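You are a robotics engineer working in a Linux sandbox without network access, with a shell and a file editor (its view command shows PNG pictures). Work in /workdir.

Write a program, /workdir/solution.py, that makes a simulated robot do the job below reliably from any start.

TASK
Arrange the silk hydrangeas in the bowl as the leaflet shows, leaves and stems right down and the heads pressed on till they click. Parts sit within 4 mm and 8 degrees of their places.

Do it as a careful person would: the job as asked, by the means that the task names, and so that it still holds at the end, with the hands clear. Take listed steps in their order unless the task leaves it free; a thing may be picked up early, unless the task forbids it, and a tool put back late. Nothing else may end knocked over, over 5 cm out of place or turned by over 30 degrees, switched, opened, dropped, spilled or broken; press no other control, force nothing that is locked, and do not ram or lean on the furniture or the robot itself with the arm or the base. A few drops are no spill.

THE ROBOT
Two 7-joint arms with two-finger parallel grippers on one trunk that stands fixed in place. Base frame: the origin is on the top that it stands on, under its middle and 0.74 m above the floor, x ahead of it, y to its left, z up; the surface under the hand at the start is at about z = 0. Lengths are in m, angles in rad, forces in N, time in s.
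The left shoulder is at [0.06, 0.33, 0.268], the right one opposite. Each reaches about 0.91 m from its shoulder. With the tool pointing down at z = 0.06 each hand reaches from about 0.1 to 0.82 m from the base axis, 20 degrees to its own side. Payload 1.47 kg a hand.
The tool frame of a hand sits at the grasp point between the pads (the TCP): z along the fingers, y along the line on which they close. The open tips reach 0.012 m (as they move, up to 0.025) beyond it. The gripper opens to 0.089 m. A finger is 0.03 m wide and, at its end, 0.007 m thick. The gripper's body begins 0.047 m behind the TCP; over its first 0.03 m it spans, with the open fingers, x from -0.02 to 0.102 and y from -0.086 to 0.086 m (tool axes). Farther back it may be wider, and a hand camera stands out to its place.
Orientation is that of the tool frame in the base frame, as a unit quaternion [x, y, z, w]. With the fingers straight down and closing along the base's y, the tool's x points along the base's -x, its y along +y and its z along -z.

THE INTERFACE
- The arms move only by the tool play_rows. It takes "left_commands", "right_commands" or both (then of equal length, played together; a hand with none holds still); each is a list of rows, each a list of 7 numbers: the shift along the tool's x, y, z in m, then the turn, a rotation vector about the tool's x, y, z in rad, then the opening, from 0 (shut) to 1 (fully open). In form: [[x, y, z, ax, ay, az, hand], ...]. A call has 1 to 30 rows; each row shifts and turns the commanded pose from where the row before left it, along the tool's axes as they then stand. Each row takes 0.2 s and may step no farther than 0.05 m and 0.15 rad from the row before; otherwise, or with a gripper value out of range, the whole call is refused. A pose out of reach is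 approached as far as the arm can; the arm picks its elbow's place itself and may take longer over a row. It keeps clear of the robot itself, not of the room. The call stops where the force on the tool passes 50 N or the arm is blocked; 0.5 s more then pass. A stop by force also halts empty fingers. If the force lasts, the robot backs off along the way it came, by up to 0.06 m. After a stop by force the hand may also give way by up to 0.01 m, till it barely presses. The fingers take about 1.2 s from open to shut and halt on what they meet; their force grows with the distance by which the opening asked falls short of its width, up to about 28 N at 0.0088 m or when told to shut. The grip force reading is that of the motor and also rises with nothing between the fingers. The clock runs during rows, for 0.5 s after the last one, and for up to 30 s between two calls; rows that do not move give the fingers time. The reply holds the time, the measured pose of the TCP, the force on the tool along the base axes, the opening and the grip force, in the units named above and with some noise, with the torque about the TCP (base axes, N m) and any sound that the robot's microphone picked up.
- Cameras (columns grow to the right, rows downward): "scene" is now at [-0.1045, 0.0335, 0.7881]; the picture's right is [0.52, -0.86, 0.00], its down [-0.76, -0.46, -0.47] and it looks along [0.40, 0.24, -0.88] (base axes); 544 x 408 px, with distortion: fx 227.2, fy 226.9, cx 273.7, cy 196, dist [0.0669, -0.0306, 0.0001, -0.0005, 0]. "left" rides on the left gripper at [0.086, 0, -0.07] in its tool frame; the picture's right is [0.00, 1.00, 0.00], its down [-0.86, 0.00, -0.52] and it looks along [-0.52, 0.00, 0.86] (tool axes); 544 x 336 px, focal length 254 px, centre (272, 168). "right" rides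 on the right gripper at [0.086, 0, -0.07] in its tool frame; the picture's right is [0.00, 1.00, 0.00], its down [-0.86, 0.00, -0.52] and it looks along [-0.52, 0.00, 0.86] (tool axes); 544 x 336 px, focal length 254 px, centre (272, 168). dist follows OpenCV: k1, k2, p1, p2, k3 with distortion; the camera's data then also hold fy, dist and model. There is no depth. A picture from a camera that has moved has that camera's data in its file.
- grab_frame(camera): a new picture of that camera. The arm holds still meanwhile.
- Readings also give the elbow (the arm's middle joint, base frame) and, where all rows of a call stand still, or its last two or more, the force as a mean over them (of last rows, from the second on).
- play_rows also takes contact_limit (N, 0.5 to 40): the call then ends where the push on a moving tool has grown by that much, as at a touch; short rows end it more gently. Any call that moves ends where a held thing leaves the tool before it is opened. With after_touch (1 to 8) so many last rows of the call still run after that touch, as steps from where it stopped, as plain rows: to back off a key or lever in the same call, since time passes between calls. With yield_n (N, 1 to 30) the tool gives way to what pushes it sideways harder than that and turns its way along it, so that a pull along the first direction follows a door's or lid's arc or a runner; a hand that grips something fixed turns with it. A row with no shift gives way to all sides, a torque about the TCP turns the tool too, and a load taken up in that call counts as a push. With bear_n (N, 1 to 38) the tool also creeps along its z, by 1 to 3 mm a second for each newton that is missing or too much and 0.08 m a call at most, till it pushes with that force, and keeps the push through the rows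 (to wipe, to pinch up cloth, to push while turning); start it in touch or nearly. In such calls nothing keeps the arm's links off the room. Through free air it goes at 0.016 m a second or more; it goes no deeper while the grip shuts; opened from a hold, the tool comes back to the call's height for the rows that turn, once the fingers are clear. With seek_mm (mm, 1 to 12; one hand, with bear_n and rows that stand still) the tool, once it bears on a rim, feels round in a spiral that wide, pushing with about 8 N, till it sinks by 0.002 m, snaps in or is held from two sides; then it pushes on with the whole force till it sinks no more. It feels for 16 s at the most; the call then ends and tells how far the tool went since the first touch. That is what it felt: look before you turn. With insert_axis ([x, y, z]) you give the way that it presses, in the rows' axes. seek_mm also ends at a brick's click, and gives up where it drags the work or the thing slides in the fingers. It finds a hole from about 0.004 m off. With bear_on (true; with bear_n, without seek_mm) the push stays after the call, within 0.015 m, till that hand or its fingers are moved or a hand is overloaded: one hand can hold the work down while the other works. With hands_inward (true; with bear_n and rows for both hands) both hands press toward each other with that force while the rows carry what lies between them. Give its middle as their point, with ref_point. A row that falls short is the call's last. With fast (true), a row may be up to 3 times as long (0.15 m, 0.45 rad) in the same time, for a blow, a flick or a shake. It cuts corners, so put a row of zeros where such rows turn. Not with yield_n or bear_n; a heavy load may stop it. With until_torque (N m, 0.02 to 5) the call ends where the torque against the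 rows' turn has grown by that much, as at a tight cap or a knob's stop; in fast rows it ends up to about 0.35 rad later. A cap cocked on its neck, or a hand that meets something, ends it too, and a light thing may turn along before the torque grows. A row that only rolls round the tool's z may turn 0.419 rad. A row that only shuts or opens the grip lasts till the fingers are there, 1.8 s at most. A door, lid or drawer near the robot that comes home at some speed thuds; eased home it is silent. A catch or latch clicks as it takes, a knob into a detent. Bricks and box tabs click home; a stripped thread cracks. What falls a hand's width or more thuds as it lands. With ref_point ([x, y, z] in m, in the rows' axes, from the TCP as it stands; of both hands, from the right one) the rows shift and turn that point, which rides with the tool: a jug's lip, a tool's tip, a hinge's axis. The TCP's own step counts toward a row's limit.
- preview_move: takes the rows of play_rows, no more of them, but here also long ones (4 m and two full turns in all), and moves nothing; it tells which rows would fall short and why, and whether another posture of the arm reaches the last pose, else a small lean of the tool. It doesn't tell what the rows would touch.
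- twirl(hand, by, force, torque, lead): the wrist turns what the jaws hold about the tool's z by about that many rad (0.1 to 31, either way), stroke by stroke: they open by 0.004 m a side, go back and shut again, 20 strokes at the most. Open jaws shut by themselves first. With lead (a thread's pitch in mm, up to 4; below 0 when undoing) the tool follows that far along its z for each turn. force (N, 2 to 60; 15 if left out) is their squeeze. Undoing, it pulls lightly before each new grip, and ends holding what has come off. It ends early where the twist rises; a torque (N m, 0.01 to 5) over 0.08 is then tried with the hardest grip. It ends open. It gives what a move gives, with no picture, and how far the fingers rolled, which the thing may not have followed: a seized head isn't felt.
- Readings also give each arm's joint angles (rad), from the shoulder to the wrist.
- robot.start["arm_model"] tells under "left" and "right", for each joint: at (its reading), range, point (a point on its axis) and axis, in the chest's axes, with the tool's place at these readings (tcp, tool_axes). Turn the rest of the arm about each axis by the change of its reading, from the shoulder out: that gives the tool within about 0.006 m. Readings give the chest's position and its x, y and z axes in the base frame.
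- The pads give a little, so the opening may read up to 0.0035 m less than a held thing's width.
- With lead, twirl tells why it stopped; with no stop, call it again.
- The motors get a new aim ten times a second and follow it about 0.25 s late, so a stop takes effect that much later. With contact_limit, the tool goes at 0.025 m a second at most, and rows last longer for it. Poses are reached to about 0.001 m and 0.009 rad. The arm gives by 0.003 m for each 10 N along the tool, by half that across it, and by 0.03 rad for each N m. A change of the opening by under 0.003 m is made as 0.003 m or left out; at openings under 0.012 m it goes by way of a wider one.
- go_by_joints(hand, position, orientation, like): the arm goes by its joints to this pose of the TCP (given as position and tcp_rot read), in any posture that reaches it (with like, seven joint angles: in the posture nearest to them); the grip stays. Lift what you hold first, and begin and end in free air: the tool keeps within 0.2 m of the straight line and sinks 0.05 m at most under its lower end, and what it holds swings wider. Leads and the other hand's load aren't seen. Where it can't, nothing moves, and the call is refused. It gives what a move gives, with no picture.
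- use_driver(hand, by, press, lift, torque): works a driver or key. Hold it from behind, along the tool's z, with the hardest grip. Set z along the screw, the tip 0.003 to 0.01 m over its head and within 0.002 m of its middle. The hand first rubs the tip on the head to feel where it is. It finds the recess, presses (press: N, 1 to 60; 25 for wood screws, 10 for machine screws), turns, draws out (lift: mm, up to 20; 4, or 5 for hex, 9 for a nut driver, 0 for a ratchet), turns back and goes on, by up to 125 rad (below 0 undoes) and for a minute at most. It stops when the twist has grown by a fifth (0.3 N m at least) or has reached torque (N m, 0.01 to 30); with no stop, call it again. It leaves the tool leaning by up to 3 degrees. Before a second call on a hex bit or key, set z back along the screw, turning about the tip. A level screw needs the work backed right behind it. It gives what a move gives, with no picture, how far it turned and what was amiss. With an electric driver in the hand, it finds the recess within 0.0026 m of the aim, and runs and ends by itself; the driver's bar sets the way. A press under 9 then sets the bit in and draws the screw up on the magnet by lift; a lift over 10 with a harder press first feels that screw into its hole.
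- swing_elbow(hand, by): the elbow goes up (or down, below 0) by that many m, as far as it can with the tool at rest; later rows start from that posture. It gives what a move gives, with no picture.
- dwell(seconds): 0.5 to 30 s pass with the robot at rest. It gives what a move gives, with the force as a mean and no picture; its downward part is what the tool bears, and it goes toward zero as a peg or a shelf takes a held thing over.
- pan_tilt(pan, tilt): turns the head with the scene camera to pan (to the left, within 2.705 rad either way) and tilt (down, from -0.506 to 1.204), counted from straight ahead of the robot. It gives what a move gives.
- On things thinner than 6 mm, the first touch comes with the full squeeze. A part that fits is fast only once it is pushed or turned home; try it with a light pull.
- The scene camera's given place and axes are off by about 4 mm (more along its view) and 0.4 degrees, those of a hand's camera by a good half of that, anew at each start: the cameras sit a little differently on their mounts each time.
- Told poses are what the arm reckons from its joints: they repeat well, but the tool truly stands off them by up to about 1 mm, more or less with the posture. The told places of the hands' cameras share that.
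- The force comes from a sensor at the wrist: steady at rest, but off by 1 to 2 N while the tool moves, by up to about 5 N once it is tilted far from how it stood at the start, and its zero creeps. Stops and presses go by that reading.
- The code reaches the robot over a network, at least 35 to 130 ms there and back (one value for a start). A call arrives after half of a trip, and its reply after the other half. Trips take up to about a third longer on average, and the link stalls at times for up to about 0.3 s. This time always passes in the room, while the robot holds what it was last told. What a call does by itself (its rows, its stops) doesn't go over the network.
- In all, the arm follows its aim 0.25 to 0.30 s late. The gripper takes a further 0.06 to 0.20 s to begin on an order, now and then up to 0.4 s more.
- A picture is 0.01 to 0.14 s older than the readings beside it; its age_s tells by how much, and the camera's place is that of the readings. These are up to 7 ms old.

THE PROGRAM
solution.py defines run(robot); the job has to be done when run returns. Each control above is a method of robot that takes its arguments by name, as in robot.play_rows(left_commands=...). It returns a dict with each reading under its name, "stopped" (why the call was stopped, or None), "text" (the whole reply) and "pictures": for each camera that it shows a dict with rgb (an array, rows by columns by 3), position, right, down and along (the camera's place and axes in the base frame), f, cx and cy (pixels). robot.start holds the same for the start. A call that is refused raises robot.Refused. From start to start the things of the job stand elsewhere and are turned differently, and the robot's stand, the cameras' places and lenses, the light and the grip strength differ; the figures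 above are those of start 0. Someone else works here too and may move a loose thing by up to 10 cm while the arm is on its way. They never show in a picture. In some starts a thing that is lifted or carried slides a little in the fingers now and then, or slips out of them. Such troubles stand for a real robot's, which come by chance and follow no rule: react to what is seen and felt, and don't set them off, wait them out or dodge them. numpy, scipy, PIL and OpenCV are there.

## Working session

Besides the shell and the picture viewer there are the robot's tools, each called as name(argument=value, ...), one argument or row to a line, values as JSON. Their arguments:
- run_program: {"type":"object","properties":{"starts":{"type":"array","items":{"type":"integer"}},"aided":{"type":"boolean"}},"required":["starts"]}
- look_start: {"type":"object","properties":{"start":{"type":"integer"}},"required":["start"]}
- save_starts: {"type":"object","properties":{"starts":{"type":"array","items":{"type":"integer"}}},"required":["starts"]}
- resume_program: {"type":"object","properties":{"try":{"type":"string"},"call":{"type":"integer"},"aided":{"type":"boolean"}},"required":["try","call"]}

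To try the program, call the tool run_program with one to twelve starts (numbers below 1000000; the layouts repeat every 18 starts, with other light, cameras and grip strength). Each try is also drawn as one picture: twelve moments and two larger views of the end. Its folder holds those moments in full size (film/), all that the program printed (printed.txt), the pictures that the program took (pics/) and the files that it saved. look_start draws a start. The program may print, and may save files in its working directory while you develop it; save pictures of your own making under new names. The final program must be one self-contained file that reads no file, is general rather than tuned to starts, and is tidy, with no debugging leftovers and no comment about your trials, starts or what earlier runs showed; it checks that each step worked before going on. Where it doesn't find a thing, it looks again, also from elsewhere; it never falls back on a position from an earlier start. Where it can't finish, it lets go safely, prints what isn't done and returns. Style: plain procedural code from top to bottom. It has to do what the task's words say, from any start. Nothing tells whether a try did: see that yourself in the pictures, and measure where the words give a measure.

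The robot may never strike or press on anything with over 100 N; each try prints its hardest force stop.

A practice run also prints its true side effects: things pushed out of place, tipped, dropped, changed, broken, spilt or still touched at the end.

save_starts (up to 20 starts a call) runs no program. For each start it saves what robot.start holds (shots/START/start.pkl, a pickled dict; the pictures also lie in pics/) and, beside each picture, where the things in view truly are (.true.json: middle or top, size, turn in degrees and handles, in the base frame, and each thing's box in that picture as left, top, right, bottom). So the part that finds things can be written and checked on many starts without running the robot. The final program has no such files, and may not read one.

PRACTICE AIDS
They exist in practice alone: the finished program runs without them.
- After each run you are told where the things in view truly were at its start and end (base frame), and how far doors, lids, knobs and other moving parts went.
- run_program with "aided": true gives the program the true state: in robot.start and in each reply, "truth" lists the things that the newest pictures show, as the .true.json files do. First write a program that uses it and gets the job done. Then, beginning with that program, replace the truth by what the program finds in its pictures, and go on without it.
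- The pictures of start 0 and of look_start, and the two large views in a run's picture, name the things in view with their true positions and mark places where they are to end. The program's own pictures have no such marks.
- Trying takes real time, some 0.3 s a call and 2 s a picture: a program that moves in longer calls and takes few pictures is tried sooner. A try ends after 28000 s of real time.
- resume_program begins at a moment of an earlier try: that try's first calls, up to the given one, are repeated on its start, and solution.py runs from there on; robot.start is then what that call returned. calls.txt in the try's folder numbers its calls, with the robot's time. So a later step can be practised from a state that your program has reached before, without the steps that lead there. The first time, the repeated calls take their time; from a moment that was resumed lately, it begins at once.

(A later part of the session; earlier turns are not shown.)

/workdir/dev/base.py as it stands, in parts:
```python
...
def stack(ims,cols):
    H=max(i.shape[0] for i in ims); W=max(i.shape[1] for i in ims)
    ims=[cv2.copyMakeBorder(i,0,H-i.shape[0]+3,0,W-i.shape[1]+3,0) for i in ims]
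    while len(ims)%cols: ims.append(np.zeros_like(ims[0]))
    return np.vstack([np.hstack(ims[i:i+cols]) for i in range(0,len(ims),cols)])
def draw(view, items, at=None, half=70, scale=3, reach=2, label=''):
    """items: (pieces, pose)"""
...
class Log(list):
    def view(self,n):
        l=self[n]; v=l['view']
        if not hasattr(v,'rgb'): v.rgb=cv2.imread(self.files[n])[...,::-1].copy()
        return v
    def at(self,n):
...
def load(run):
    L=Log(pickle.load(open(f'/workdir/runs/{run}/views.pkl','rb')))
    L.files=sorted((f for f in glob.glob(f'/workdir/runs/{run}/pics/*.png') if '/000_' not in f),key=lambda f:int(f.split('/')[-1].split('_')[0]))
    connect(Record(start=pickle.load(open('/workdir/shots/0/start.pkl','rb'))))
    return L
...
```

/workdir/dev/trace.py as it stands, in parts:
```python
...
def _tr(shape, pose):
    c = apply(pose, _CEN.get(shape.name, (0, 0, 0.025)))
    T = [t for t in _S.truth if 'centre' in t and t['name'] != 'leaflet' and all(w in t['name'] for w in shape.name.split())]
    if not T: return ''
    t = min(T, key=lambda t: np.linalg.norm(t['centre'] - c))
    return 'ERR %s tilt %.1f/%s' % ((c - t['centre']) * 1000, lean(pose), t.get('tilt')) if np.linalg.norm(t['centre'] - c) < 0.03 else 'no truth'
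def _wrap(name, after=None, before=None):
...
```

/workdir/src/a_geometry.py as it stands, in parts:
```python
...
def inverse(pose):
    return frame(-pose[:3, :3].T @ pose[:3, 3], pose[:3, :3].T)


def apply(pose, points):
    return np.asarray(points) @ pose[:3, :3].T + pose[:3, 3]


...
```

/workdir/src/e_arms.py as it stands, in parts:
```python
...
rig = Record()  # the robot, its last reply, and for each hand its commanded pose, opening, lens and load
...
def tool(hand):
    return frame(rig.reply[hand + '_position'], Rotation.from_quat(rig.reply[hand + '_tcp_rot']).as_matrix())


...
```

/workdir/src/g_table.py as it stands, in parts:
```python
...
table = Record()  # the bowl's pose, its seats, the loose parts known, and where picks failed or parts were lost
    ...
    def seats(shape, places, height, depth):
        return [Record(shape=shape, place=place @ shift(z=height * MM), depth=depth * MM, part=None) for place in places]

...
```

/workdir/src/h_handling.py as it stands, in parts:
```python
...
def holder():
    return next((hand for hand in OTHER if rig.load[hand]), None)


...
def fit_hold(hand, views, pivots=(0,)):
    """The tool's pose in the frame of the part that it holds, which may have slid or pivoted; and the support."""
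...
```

```bash
cd /workdir; for s in 1 2 7 5; do echo == $s; grep 'hold \|  put_in\|sink 7 ' runs/012_start$s/out.txt | sed 's/ERR//; s/hold //; s/   */ /g' | awk '/inspect/{a=$0; sub(/^ *[0-9.]+ inspect /,"",a)} /yaw/{y=$NF} /put_in v/{b=$0; sub(/^ *[0-9.]+ put_in v[0-9]+ 2 /,"",b)} /sink/{print a " |" y "| " b " | " $5}' | sed 's/\[ /[/g; s/ tilt//g; s/no truth/-/g' | head -20; done | cut -c1-175
```

```text
== 1
v12 2 0.80 [-0.3 -0.7 0.2 -0.9 -0.2 -0.6] [0.9 -0.2 -0.6] 1.2/1 |150| 0.65 [-0.4 0.2 0.4 0.5 0.1 0.7] [1.2 -0.3 -0.6] 0.7/1 | 0.2
v19 2 0.69 [-0.6 -0.5 -0.5 -0.8 -0.9 -0.5] [1. 1.4 -1. ] 1.2/0 |-150| 0.75 [0.2 0.2 -0. 0.6 0. 0.3] [1. 0.6 -0.9] 0.7/2 | -0.3
v26 2 0.85 [-0.9 0.1 0.4 0.2 0. -0.5] [-0.8 -0.1 -0.9] 0.1/0 |91| 0.65 [-1.3 0. 1.2 0.1 0.6 0. ] [-0.2 -1.4 -0.4] 0.7/0 | -0.2
v33 2 0.60 [-0.9 -0.2 0.1 -0.1 0.2 -0.1] [-0.3 0.3 -1. ] 0.3/1 |-90| 0.71 [-0.4 0.1 0.6 0.1 0.3 -0.1] [-0.2 -0.2 -0.5] 0.3/0 | 0.0
v40 2 0.80 [-0.9 -0.4 -0.1 -0.4 -0.2 0.7] [-0.3 -0.4 -1.3] 0.4/1 |29| 0.58 [-0.2 -0.2 0.3 -0.3 0. 0.1] [-0.6 -0.1 -1.1] 0.4/0 | 0.3
v47 2 0.64 [-1. -0.2 -0. 0. -0.1 -0.2] [0.1 -0.2 -1.6] 0.1/1 |-30| 0.74 [-0.3 -0.4 0.3 -0.8 0.3 0.4] [1. 0.4 -1. ] 0.8/1 | 0.5
v56 2 0.77 [0.2 2.2 1. 1.3 0.3 0.1] [0.9 -0.2 -0.3] 1.3/1 |180| 0.77 [0.4 -0.1 0.5 -0.1 -0.6 0.1] [-0.3 0.5 0. ] 0.6/0 | -0.1
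v63 2 0.60 [-0.3 0.3 1.3 0.3 -0.7 0.1] [-0.1 1. -0.4] 0.5/1 |120| 0.54 [-0.5 -0.1 0.1 -0.2 2.4 0.1] [0.4 0.1 0. ] 2.4/1 | -0.1
v70 2 0.67 [-0.9 0.1 0.3 0.1 0.8 0. ] [0.9 0.5 0. ] 0.8/1 |-180| 0.68 [0.1 0.1 0.6 0.1 -0.5 0. ] [0.4 0.2 0.4] 0.7/0 | 0.2
v77 2 0.58 [0.7 1.6 2.3 1.5 -0.8 0. ] [0.2 -0.2 0.2] 1.7/2 |-180| 0.68 [0.1 0.2 0.3 0.2 0.6 0.1] [0.3 -0.2 0.1] 0.5/1 | 0.5
v88 2 0.63 [11.6 0.6 2.7 0.6 -14.3 -0.1] [-0.3 0.3 -0.3] 14.4/16 |120| 0.62 [0.2 -0. -0.6 -0. 0.4 -0. ] [0.7 -0.9 -1.7] 0.4/1 | -0.6
v95 2 0.74 [-0.4 0.4 0.3 -0. -0.2 0.1] [-0.2 -0.1 -0.2] 0.7/1 |180| 0.72 [-0.1 0.2 0.2 0.3 0.3 0.1] [1. -0.7 1.2] 0.4/1 | 0.2
v102 2 0.71 [-0.5 -0.4 0.6 -1.2 1.8 -0.1] [0.6 -0.2 -0.6] 2.2/1 |-120| 0.68 [0.3 0.2 0.3 0.1 -0.4 -0.1] [0.3 1. 0.2] 0.4/2 | -0.5
v115 2 0.45 [0.4 0.1 -0.7 -0. 2.2 0. ] - |-180| 0.41 [-0.3 0. -0.2 -0.1 -0.2 0. ] [1.6 -0.2 0.4] 0.5/2 | 2.7
v122 2 0.44 [1.8 0.1 -2. -0. 2.2 0. ] [1.4 0.1 -0.5] 2.2/0 |-180| 0.43 [-0.2 0. 0.6 -0.1 0.7 0.1] [1.7 -0.2 -0.4] 0.5/2 | 2.0
v129 2 0.44 [-0.8 0. -1.2 0. 5. -0. ] - |-180| 0.50 [0.2 0. -0.6 -0. -1.5 0.1] - | 5.0
v140 2 0.65 [1.1 0.1 0.2 0.4 0.4 -0. ] [0. -2.1 1.4] 0.5/0 |90| 0.58 [2. -0. 0.9 0. 0. -0.1] [0.4 -4.2 2.7] 0.2/1 | 4.2
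v147 2 0.55 [-0.5 0. 0.8 -0.1 -0.4 -0. ] - |-150| 0.49 [-0.5 0. 1.1 -0. 0.3 -0. ] - | 3.1
v154 2 0.63 [0.5 -0.1 -0.9 -0.2 1.6 -0. ] - |150| 0.68 [0.5 -0.1 0.8 -0.2 0.8 0. ] - | 3.8
v161 2 0.61 [0.7 -0.1 -1.6 -0.1 0.4 0. ] [0.8 0. 0.8] 0.3/0 |-180| 0.56 [-0.5 0. -0.5 -0.1 2. 0.1] [1.6 -0.1 0.8] 1.8/1 | 3.8
== 2
v12 2 0.81 [0.5 -0.2 0.6 -0.6 -0.7 -0.7] [0.8 -0.4 -0.6] 1.1/1 |151| 0.63 [-0.3 0.2 0.2 0.6 0.1 -0.1] [1.7 0.1 0.3] 0.5/1 | 1.0
v19 2 0.65 [-0.2 -0.4 0.7 -0.8 -0.2 -0.4] [0.5 0.5 -1. ] 1.0/0 |-150| 0.71 [-0.4 0.2 0.8 0.7 0.7 -0.8] [0.2 1.1 -0.1] 1.1/1 | 0.7
v26 2 0.86 [-0.3 0.3 1.3 0.5 0.3 0.4] [-0.7 -0.6 -0.5] 0.7/1 |90| 0.59 [-1.5 0.1 1.2 0. 0.6 -0.2] [-0.5 -1.3 -0.3] 0.7/0 | 0.2
v33 2 0.52 [0.5 -0.1 0.7 0.1 -0.2 -0. ] [0.7 0.2 -1.2] 0.4/0 |-90| 0.74 [-0.5 0. 1.1 -0. 0.2 -0.3] [0.3 0.6 0. ] 0.2/0 | 0.5
v40 2 0.79 [-1. 0.3 1.3 0.4 0.3 0.7] [-0.4 -0.2 -0.4] 0.6/0 |29| 0.55 [0.1 -0.2 -0.1 -0.4 -0.5 -0.4] [-0.6 -0.3 -0.4] 0.9/1 | 0.8
v47 2 0.67 [-0.9 0. 0.6 0.5 -1.2 -0.2] [-1.5 0.7 -0.9] 1.2/0 |-30| 0.68 [-0. -0.2 1.4 -0.6 1.3 1.1] [-0. 0.4 0.2] 1.5/2 | 0.2
v56 2 0.73 [-0.2 0.2 0.7 0.1 0.4 -0. ] [0.1 0.1 -0.4] 0.6/1 |-180| 0.77 [0.2 0.2 0.9 0.1 -0.1 -0. ] [1. -0.4 0.5] 0.0/0 | 0.4
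v63 2 0.63 [-0.4 0.1 -0.5 0.1 1. 0.2] [0.4 -0.7 -0.7] 0.9/0 |120| 0.59 [-0.4 -0.1 0.3 -0.1 0.5 0.1] [0.4 -0.8 0.2] 0.7/1 | 0.2
v70 2 0.66 [-0.7 -0.4 1. -0.4 0.7 -0. ] [0.6 -0.2 0.1] 0.9/1 |-180| 0.69 [0.5 0.2 0.4 0.2 -1. -0. ] [1. -0.6 1.1] 1.4/0 | 0.7
v77 2 0.59 [-0.4 -0.1 0.3 -0.1 -0.6 0. ] [-0.4 -0.2 0.2] 0.9/0 |-180| 0.67 [0. 0.1 0.1 0.1 0.1 -0. ] [1.1 -0.6 1. ] 0.2/1 | 1.1
v88 2 0.55 [4.4 0.5 0. 0.5 -4.7 -0. ] [1.2 -1.8 -0.6] 4.7/9 |-120| 0.68 [-0.3 0. -0.2 0. -1.7 -0. ] [0.9 0.2 -1. ] 1.5/4 | 5.8
v92 2 0.66 [-1.1 -0.2 0.4 -0.1 -1.6 -0. ] [-0.1 1. -0.3] 1.8/3 |-120| 0.63 [0.1 -0.2 -1.3 -0.2 -0.2 -0. ] [0.3 -0.1 -1.7] 0.3/2 | 0.1
v99 2 0.71 [0.5 -0.9 0.9 -0.3 0.6 0.2] [0.5 -0.4 0.4] 0.8/1 |180| 0.65 [-0. -0.1 0.6 -0.6 -0.7 0.1] [-0.1 -0.1 1.1] 0.9/0 | 0.8
v106 2 0.71 [-0.2 -0.1 0.3 -0.1 0.4 -0.1] [0.3 0.1 0.4] 0.6/1 |-180| 0.73 [0.1 0.2 0.5 0.1 0.2 -0.1] [0.2 0.2 0.9] 0.1/0 | 0.5
v121 2 0.41 [0. -0.1 -1.5 -0.2 2.6 0. ] [1.6 -0.1 0.1] 2.6/0 |-180| 0.51 [-1.2 -0.1 1.1 -0.2 1.4 -0. ] [0.5 0. 1.6] 1.4/3 | 3.9
v128 2 0.45 [1.3 0.1 -0.9 -0.1 4.5 -0. ] - |-180| 0.42 [-0.4 0.1 -0.1 -0. -0.6 0.1] - | 4.2
v135 2 0.41 [-0. 0. -0.1 0. 5.5 0. ] - |-180| 0.45 [-0.5 0. -1. -0. -0.5 0. ] - | 6.0
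v142 2 0.71 [1.6 0. -0.6 0.3 1.7 0. ] [0. -1.7 1.1] 2.0/1 |90| 0.60 [0.9 -0.1 0.7 0. -0.4 -0. ] [-0.3 -2.6 2.4] 0.5/2 | 4.1
v149 2 0.63 [0.1 0.2 -0.6 0.1 -5.9 0. ] - |-150| 0.59 [-0.4 0. -0.1 0. 1.6 -0.1] - | 3.8
v156 2 0.61 [-0.4 -0.2 -1.2 -0.3 1.5 0. ] - |150| 0.65 [1.9 -0.1 0.4 -0.1 -0.1 0. ] - | 4.8
== 7
v12 2 0.75 [0.5 0.2 -0.6 0.2 -1.8 0.8] [0.6 0. 0.2] 1.6/1 |149| 0.72 [0.5 -0.2 -0.5 -0.4 -0.8 -0.1] [0.9 -0.5 0.7] 0.9/1 | -1.3
v19 2 0.69 [0.9 -0.1 -0.1 -0.4 -2.5 0.2] [0.1 0.7 2.4] 2.4/1 |-151| 0.76 [0.7 0.1 -1.2 0.3 0.6 -0.1] [-0.3 0.5 0.7] 0.7/2 | 0.0
v26 2 0.86 [-0. -0.4 -0.4 -0.9 -0.6 0.1] [-0.5 0.4 0.7] 1.0/1 |90| 0.49 [-1. 0.1 0.7 0.1 0.4 -0.1] [0.4 -0. 1. ] 0.4/0 | 0.0
v33 2 0.57 [0.3 -0.3 0. -0.4 -0.3 -0.1] [-0.6 0.3 2.1] 0.6/1 |-90| 0.72 [0.6 0.1 -0.8 0. 0.4 -0.3] [-0.6 -1. 0.2] 0.5/1 | 0.4
v40 2 0.76 [-0.3 0. -0.8 -0.2 -1. -0.1] [-0.9 -0.2 -0.3] 1.0/1 |30| 0.56 [-0.4 -0.1 -0.2 -0.2 0.9 -0. ] [-1. -0.3 -0.6] 0.9/0 | -0.9
v51 2 0.66 [-0.9 0.4 3.5 0.5 1.7 0.1] [-0.5 0.6 1.8] 1.9/3 |-30| 0.70 [-0.4 -0.4 -0.3 -0.6 0.8 -1.2] [-1. 0.2 0.2] 0.8/2 | -0.4
v60 2 0.82 [-0.2 0.4 0.1 0.3 0.4 0. ] [0.7 0.1 0.5] 0.2/0 |180| 0.77 [-0.1 -0.2 -0.7 -0.1 -0.1 -0. ] [0.4 0.5 1.5] 0.4/1 | -0.7
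v67 2 0.69 [-0.8 -0.7 0.3 -0.6 1.1 0. ] [-0.1 0.2 1.6] 1.4/1 |-120| 0.68 [-0.2 0. -0.4 0. -0.9 -0. ] [-1.5 -0.7 1.1] 1.0/1 | -0.5
v74 2 0.67 [-0.3 -0.8 0.8 -0.7 -0.5 -0.1] [0.1 0.1 3. ] 1.0/1 |180| 0.72 [-0.3 0.1 -2.4 0.1 1.2 0. ] [0.4 -0.1 0.7] 1.5/1 | 0.9
v81 2 0.58 [-0.8 -0.7 0.2 -0.6 0.8 -0. ] [1.1 0.3 1. ] 1.1/1 |180| 0.66 [0. -0.1 -1. -0. 0.1 0. ] [0.4 0.6 -0. ] 0.2/0 | -0.5
v88 2 0.67 [-1. -0.8 -0.2 -0.7 0.3 0. ] [-0.2 -0.7 1.3] 0.8/1 |120| 0.60 [0.9 -0.5 -0.2 -0.5 1.9 0.1] [1. -1.4 1.1] 1.8/1 | -1.2
v95 2 0.73 [-0.6 0.3 1. 0.3 0.6 0.1] [1. 0.5 1.9] 0.7/1 |180| 0.74 [-0.8 0.6 -1.7 -0.1 -0.5 0.1] [-0. 0.4 0.5] 0.6/1 | 0.6
v102 2 0.73 [-0.1 -1. -0.3 -1.5 1.3 -0.1] [1.2 0.5 1.5] 1.8/1 |180| 0.73 [-0.8 -0.3 -0.9 0.5 -0.5 -0.1] [-0. 0.1 0.8] 0.7/1 | -0.9
v115 2 0.46 [-1.5 -0. 0.1 -0. 6.4 -0. ] [1.9 0.3 3.2] 6.5/0 |180| 0.39 [-0. 0.1 -1.8 -0. -0.2 0. ] [2.3 0.2 2. ] 0.4/7 | 5.4
v124 2 0.44 [0.1 0. -1.5 -0.1 3. -0. ] - |180| 0.47 [-1.8 -0. -0. -0.1 2.2 0.1] - | 3.0
v131 2 0.49 [0.4 -0. -0.6 0.1 1. -0. ] - |180| 0.47 [-0.4 -0. -2.2 -0. -0.1 0.1] - | 5.0
v138 2 0.58 [-1.8 0. -1.2 -0.1 -0.4 -0. ] - |-90| 0.58 [-1.2 0. -0.2 -0.1 0.3 0. ] - | 2.8
v145 2 0.57 [2. 0.1 -1. 0.1 -8.5 -0. ] [-2.3 -1.2 1.8] 8.6/1 |-150| 0.57 [-0.1 0.1 -0.4 -0. 0.9 -0.1] [-1.5 -1. 2.2] 1.0/9 | 4.4
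v152 2 0.53 [-1.1 0.1 -1.8 0.1 6.5 -0. ] - |150| 0.55 [0. 0. -0.4 -0.1 -0.5 0. ] - | 3.8
v159 2 0.59 [1.2 -0.2 0. -0.2 0.6 -0. ] [0.4 0.3 3.6] 0.4/1 |180| 0.53 [0.8 -0.1 -0.2 -0.1 0.5 0. ] [1.5 0.3 3. ] 0.5/1 | 4.1
== 5
v12 2 0.83 [-0.6 -0.2 1.1 -0.5 -1.2 -0.6] [-0.4 -0.6 -1.1] 1.4/1 |151| 0.62 [-0.3 0.2 0. 0.6 0.3 0.1] [0.7 0.1 -1.2] 0.7/1 | 0.8
v19 2 0.70 [-1.8 0.1 0.2 -0.1 -1. -0.3] [1.3 1.1 -1.1] 1.2/1 |-150| 0.69 [0.6 0.3 1.1 0.5 0.7 -0.6] [0.2 0.7 -0.2] 0.8/1 | 0.3
v26 2 0.84 [-1.8 0.1 2.4 0.2 0.9 -0.6] [-0.8 0.2 -1.2] 0.9/1 |91| 0.58 [-0.4 0.1 0.1 -0. 0.4 -0.5] [-0.7 -0.6 -1.5] 0.5/1 | 0.4
v33 2 0.52 [-1.3 0.2 1.4 0.5 0.5 -0.8] [-0.8 0.4 -1.7] 0.8/1 |-89| 0.70 [-0.3 0. 0.3 -0.2 -0. -0.4] [-0.2 1.1 -0.8] 0.2/0 | 0.7
v40 2 0.79 [-2.8 0.1 1.8 0.1 1.2 0. ] [-1. -0.1 -1. ] 1.3/1 |30| 0.60 [-0.4 -0.3 0.1 -0.4 -0.2 -0.2] [-1.7 -0.6 -1.4] 0.3/0 | 0.9
v47 2 0.70 [-1.2 -0.2 2. 0. -0. -0.4] [-0.2 0.4 -1.4] 0.2/1 |-30| 0.74 [-0.6 -0.3 -1.4 -0.6 -1.1 0.2] [-1.5 1.7 -1. ] 1.1/0 | 1.2
v56 2 0.77 [-0.1 2.9 0.7 1.8 0.6 -0.1] [0.7 0.7 -2. ] 1.7/2 |-180| 0.73 [0.6 0.1 0.3 0.1 -1.1 0. ] [-0.2 -0. -0.7] 1.2/1 | -1.2
v63 2 0.59 [-0.4 1.3 1.1 1.2 0.2 -0. ] [-0.3 0.8 -0.4] 1.1/1 |120| 0.61 [-1.5 -0.8 -0.2 -0.6 1.9 -0.1] [-0.3 0.5 -0.8] 2.0/1 | 0.6
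v70 2 0.60 [-0.6 -0.3 0.6 -0.3 0.6 0. ] [-0.9 -0.3 0. ] 0.6/1 |-180| 0.68 [0.1 0.3 0.3 0.3 0. -0. ] [0. 0.1 0.1] 0.3/1 | 0.6
v77 2 0.58 [-0.7 1.1 2.2 1.1 1.8 -0.1] [1.1 -0.1 -1.2] 2.2/2 |-180| 0.66 [0.7 0.2 -0.6 0.2 -0.9 0. ] [0.4 -0.7 -0.6] 1.1/3 | -0.3
v96 2 0.66 [8.9 0.3 1.4 0.4 -10.8 -0.3] [0. 1. -0.5] 10.7/15 |-120| 0.61 [1.5 -0. 0.2 -0. -2.3 -0. ] [0.1 0.7 -0.7] 2.4/4 | -0.0
v103 2 0.74 [-1.5 -0.3 0.4 -0.5 1.3 0.1] [-0.3 -0.1 0.4] 1.4/2 |180| 0.70 [-0.1 -0. 0.3 -0.2 -0.2 0.1] [0.1 0.3 0.3] 0.3/0 | 0.4
v110 2 0.75 [-2.1 -0.8 1.7 -2.1 4.6 -0.2] [1.1 0.9 -0.9] 5.1/2 |-135| 0.69 [0.2 0.4 0.5 0.1 0.1 0. ] [0.3 1.4 0.1] 0.2/3 | -0.4
v125 2 0.41 [-0.2 -0.1 -0.6 -0.2 3.5 -0. ] [1.2 0.2 0.3] 3.6/1 |-180| 0.48 [-1.2 -0.1 1.1 -0.3 1.1 -0. ] [1.3 -0. 1.9] 1.4/3 | 4.0
v134 2 0.46 [0.5 -0.1 0.9 -0.1 1.8 0. ] - |180| 0.57 [-0.5 -0.1 0. -0.2 2.1 0. ] - | 4.7
v143 2 0.43 [-2.2 0.1 -1.4 0.2 6.6 0. ] - |-180| 0.57 [0.1 -0.1 0.3 -0. 0.2 0. ] - | 5.6
v150 2 0.71 [-0.9 -0.1 0.6 0.1 9.3 -0. ] [-1. -2.1 1.6] 9.3/0 |90| 0.60 [0.4 0. 0.7 0.2 0.1 -0.1] [-0.7 -1.7 2.5] 0.1/9 | 7.3
v154 2 0.66 [-0. -0.1 -0.3 -0.2 0.1 -0. ] [-0.4 -1.4 0.9] 0.2/9 |90| 0.61 [0.7 0. 0.8 0. -0.5 -0. ] [0.5 -1.1 2.3] 0.5/9 | 6.9
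v161 2 0.62 [-0.7 -0. 0.1 -0.1 -2.5 0. ] - |-150| 0.50 [1.3 0. 1.5 -0.1 0.4 -0. ] - | 3.2
v168 2 0.65 [-1.5 0.1 -1.6 0.1 6.1 -0.1] - |150| 0.66 [0.2 -0.1 0.7 -0.2 1.8 -0. ] - | 5.6
```

```bash
cd /workdir; cat > dev/u1.py <<'E'
exec(open('/workdir/dev/base.py').read())
ims=[]
for a in sys.argv[1:]:
    if ':' in a: run,a=a.split(':'); L=load(run)
    n=int(a); v=L.at(n); h=holder(); p=rig.load[h]
    m=n+1 if L[n]['hand']!=h else n
    if L[n]['who'] in('inspect','put_in'):
        p.hold,s=fit_hold(h,[L.view(m-1),L.view(m)],(0,))
    pose=rig.lens[h].offset@tool(h)@inverse(p.hold)
    ims.append(draw(v,[(p.shape.pieces,pose)],apply(pose,p.shape.middle),half=110 if L[n]['hand']==h else 55,scale=2 if L[n]['hand']==h else 4,label='%d %.2f'%(n,s)))
cv2.imwrite('/workdir/dev/v.png',stack(ims,4))
E
grep 'hold' runs/012_start0/out.txt | awk '$1>520 && $1<540' | cut -c1-120; python3 dev/u1.py 012_start0:126 127 128 129 012_start5:149 150 151 152 012_start7:114 115 116 117
```

```text
 532.2    hold inspect v127 2 0.37 [ 1.4 -0.   0.  -0.   1.   0. ] ERR [ 1.4 -0.5  1.3] tilt 1.0/1
 535.9    hold inspect v129 2 0.39 [-1.1  0.2 -1.9  0.1  8.1 -0. ] ERR [ 2.1  0.5 -0.8] tilt 8.1/1
```

View /workdir/dev/v.png

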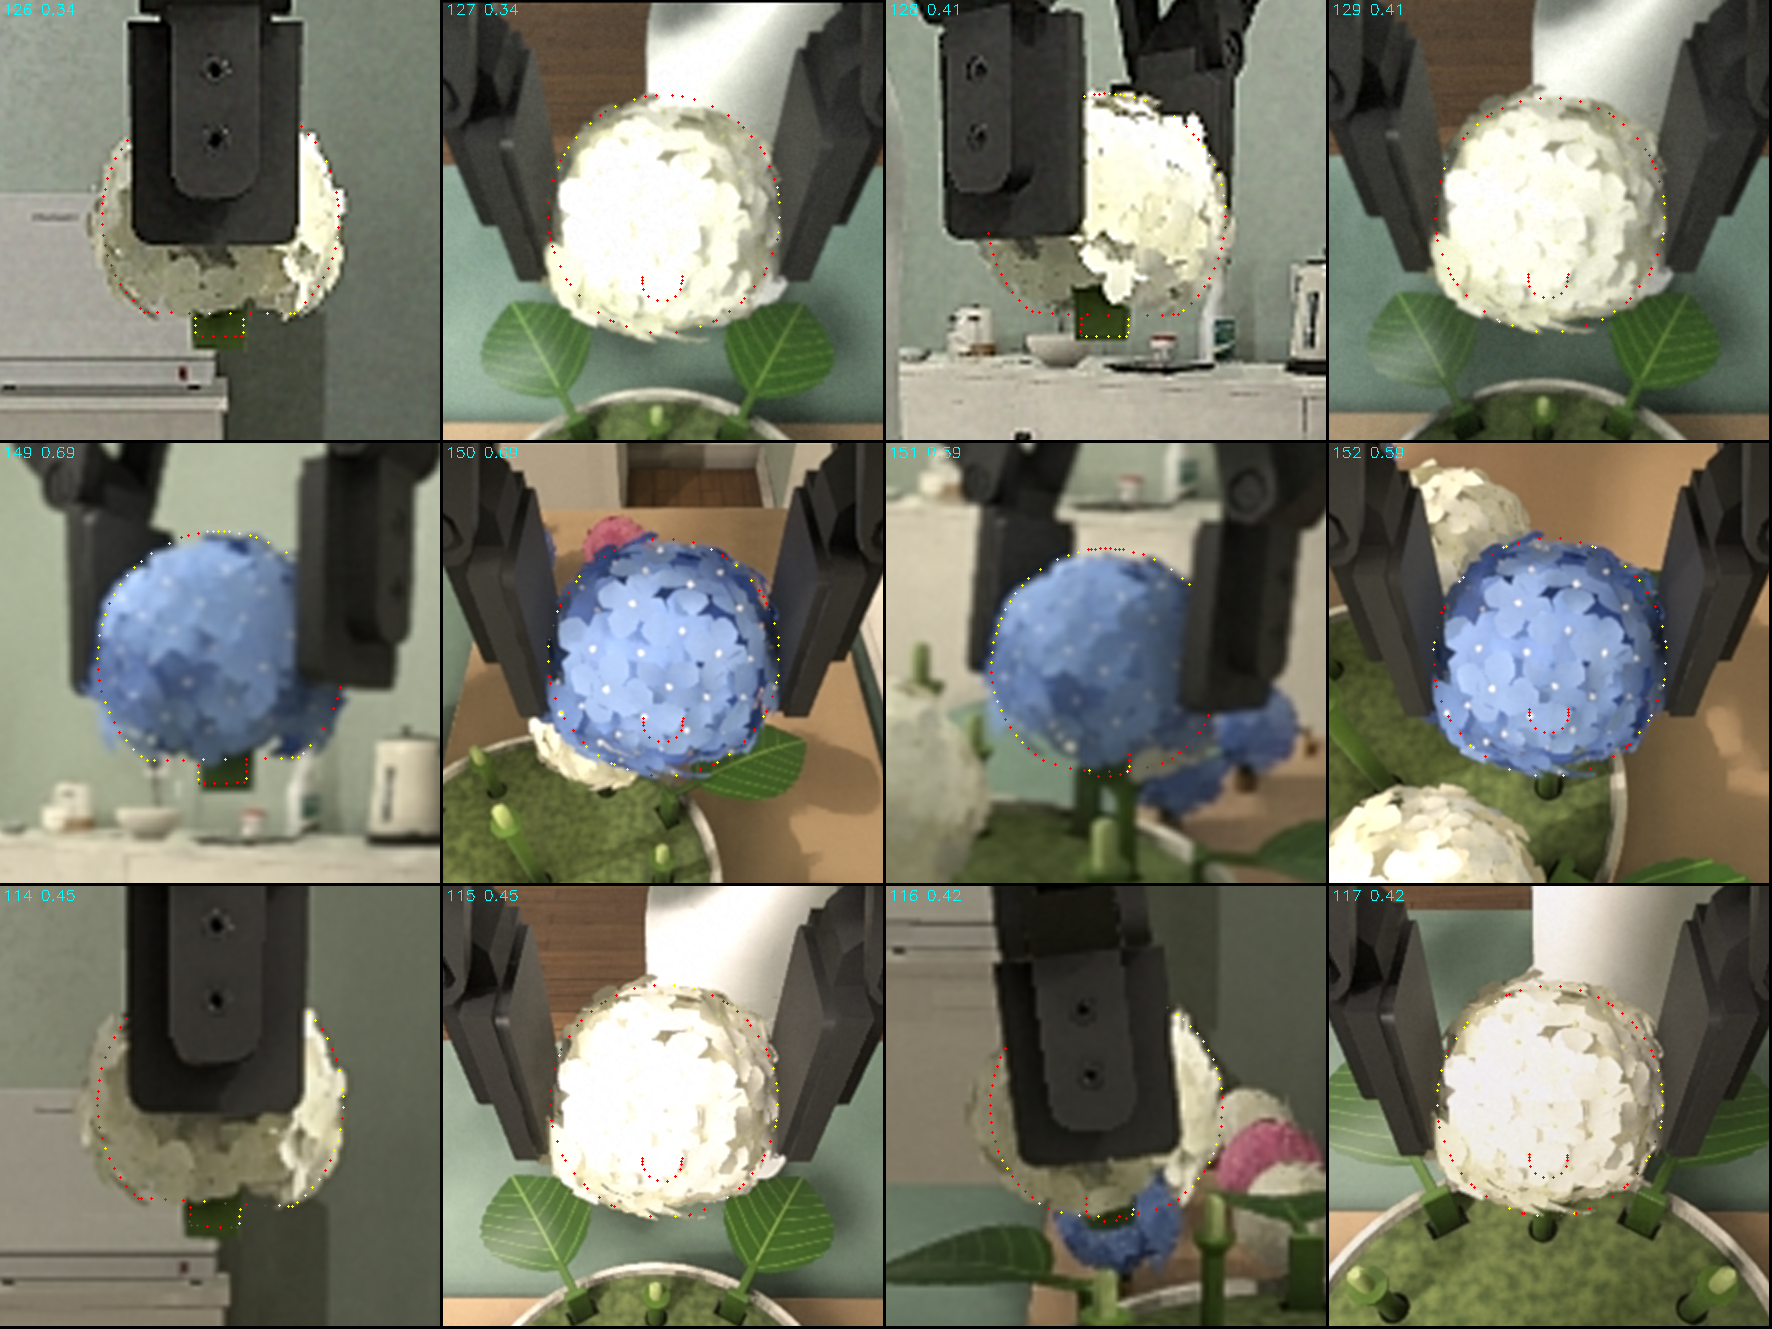

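```bash
cd /workdir; for s in 1 2 7 5; do grep 'refit put_in' runs/012_start$s/out.txt | sed 's/.*refit put_in v[0-9]* 2 //; s/ERR.*//; s/no truth//; s/[][]/ /g' | awk '{printf "%s/%.1f,%.1f/%.0f ", $1, sqrt($2*$2+$3*$3), $4, sqrt($5*$5+$6*$6+$7*$7)} END{print "\n"}'; grep 'found.*head' runs/012_start$s/out.txt | awk '{printf "%s %s | ", $3,$5}'; echo;  grep 'refit pick_up v[0-9]* 1 ' runs/012_start$s/out.txt | awk '{printf "%s ", $6}'; echo; done; awk '$1>338 && $1<356' runs/012_start1/out.txt | cut -c1-150
cat > dev/u3.py <<'E'
exec(open('/workdir/dev/base.py').read())
ims=[]
for a in sys.argv[1:]:
    if ':' in a: run,a=a.split(':'); L=load(run)
    n=int(a); v=L.at(n); p=table.seats[-1].part
    ims.append(draw(v,[(p.shape.pieces,p.pose)],apply(p.pose,p.shape.middle),half=73,scale=3,label='%d'%(n)))
cv2.imwrite('/workdir/dev/v.png',stack(ims,4))
E
python3 dev/u3.py 012_start5:29 30 66 67 106 107 128 129 157 158 178 179
```

```text
0.71/1.3,-0.9/3 0.62/1.2,-1.0/2 0.65/1.1,-1.7/3 0.64/1.6,-0.7/3 0.68/1.5,-1.3/3 0.68/1.4,-1.5/3 0.50/0.4,-0.0/0 0.36/0.5,0.3/0 0.35/0.7,-0.5/1 0.38/0.5,-0.2/0 0.33/0.5,0.3/1 0.28/0.4,-0.5/1 0.31/0.7,0.2/0 0.29/1.1,0.8/0 0.36/0.5,0.7/0 0.29/0.1,0.7/0 0.47/1.1,2.2/0 0.49/0.6,2.1/0 0.53/0.3,1.1/0 0.59/1.2,1.5/0 

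pink 0.54 | blue 0.62 | blue 0.59 | blue 0.56 | white 0.49 | white 0.49 | white 0.51 | 
0.66 0.69 0.73 0.71 0.77 0.69 0.61 0.45 0.48 0.47 0.56 0.48 0.58 0.42 0.45 0.42 0.52 0.40 0.47 0.43 
0.69/1.2,-0.1/3 0.67/1.0,-0.1/2 0.68/1.1,-0.7/3 0.63/1.7,0.1/3 0.70/1.1,-0.4/2 0.72/1.3,-0.3/3 0.47/0.5,-0.4/0 0.34/0.4,-0.5/1 0.34/0.4,0.5/1 0.34/1.2,0.3/0 0.31/0.9,0.3/0 0.30/0.2,-0.9/1 0.28/0.8,-1.2/1 0.27/0.6,0.8/0 0.36/0.4,0.9/0 0.25/0.5,0.5/0 0.54/1.1,2.8/0 0.40/0.7,2.2/0 0.48/0.9,1.6/0 0.57/0.5,2.3/0 

pink 0.56 | blue 0.63 | blue 0.60 | blue 0.59 | white 0.49 | white 0.49 | white 0.51 | 
0.72 0.64 0.72 0.72 0.69 0.61 0.60 0.56 0.52 0.48 0.55 0.51 0.52 0.48 0.43 0.37 0.45 0.42 0.52 0.40 
0.73/2.4,-2.7/2 0.67/2.1,-2.5/2 0.54/1.1,-3.0/1 0.63/2.0,-1.8/3 0.61/1.1,-2.7/2 0.65/1.3,-2.9/2 0.48/0.7,-0.9/0 0.32/0.6,-0.8/1 0.37/1.2,-1.2/0 0.34/1.0,-1.2/1 0.30/0.8,-0.7/0 0.28/0.4,-0.8/1 0.24/0.6,-0.5/1 0.29/0.9,0.2/0 0.29/0.7,0.4/0 0.28/1.3,0.3/0 0.49/1.3,1.0/0 0.42/1.4,1.1/0 0.49/0.8,0.8/0 0.56/1.9,1.1/0 

pink 0.52 | blue 0.64 | blue 0.57 | blue 0.55 | white 0.51 | white 0.48 | white 0.50 | 
0.73 0.77 0.71 0.70 0.65 0.75 0.65 0.40 0.59 0.48 0.52 0.57 0.45 0.43 0.38 0.38 0.43 0.41 0.41 0.39 
0.69/1.2,-0.8/3 0.63/0.7,-0.8/2 0.67/1.3,-0.9/3 0.64/1.4,-0.2/3 0.67/1.4,-1.1/2 0.68/0.6,-0.9/2 0.51/0.7,-0.3/1 0.32/0.6,0.5/0 0.31/0.2,0.1/1 0.34/1.0,0.1/0 0.40/0.5,0.1/1 0.26/0.3,-0.7/0 0.25/1.0,-0.5/1 0.29/0.6,1.2/0 0.30/0.7,0.7/0 0.26/0.3,1.2/0 0.47/0.2,3.2/0 0.40/2.0,2.0/0 0.44/1.2,1.3/0 0.59/1.4,1.8/0 

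pink 0.53 | blue 0.63 | blue 0.62 | blue 0.62 | white 0.53 | white 0.46 | white 0.47 | 
0.81 0.71 0.77 0.76 0.70 0.66 0.65 0.48 0.51 0.56 0.56 0.49 0.53 0.42 0.42 0.35 0.42 0.40 0.52 0.42 
 342.1    hold inspect v84 2 0.59 [-12.1  -0.7   1.8  -0.8  15.4   0.2] ERR [-1.7  2.2 -0.8] tilt 15.7/0
 342.1   put_in [-60.0, 0.0, -28.0] yaw -120
 347.1    hold put_in v86 2 0.48 [ 8.8  0.6  2.   0.5 -8.5 -0. ] ERR [-0.1  1.  -0.8] tilt 8.7/16
 347.1 PRINT Trying again: the short stem shifted in the fingers.
 351.7    hold inspect v88 2 0.63 [ 11.6   0.6   2.7   0.6 -14.3  -0.1] ERR [-0.3  0.3 -0.3] tilt 14.4/16
 351.7   put_in [-60.0, 0.0, -28.0] yaw 120
```

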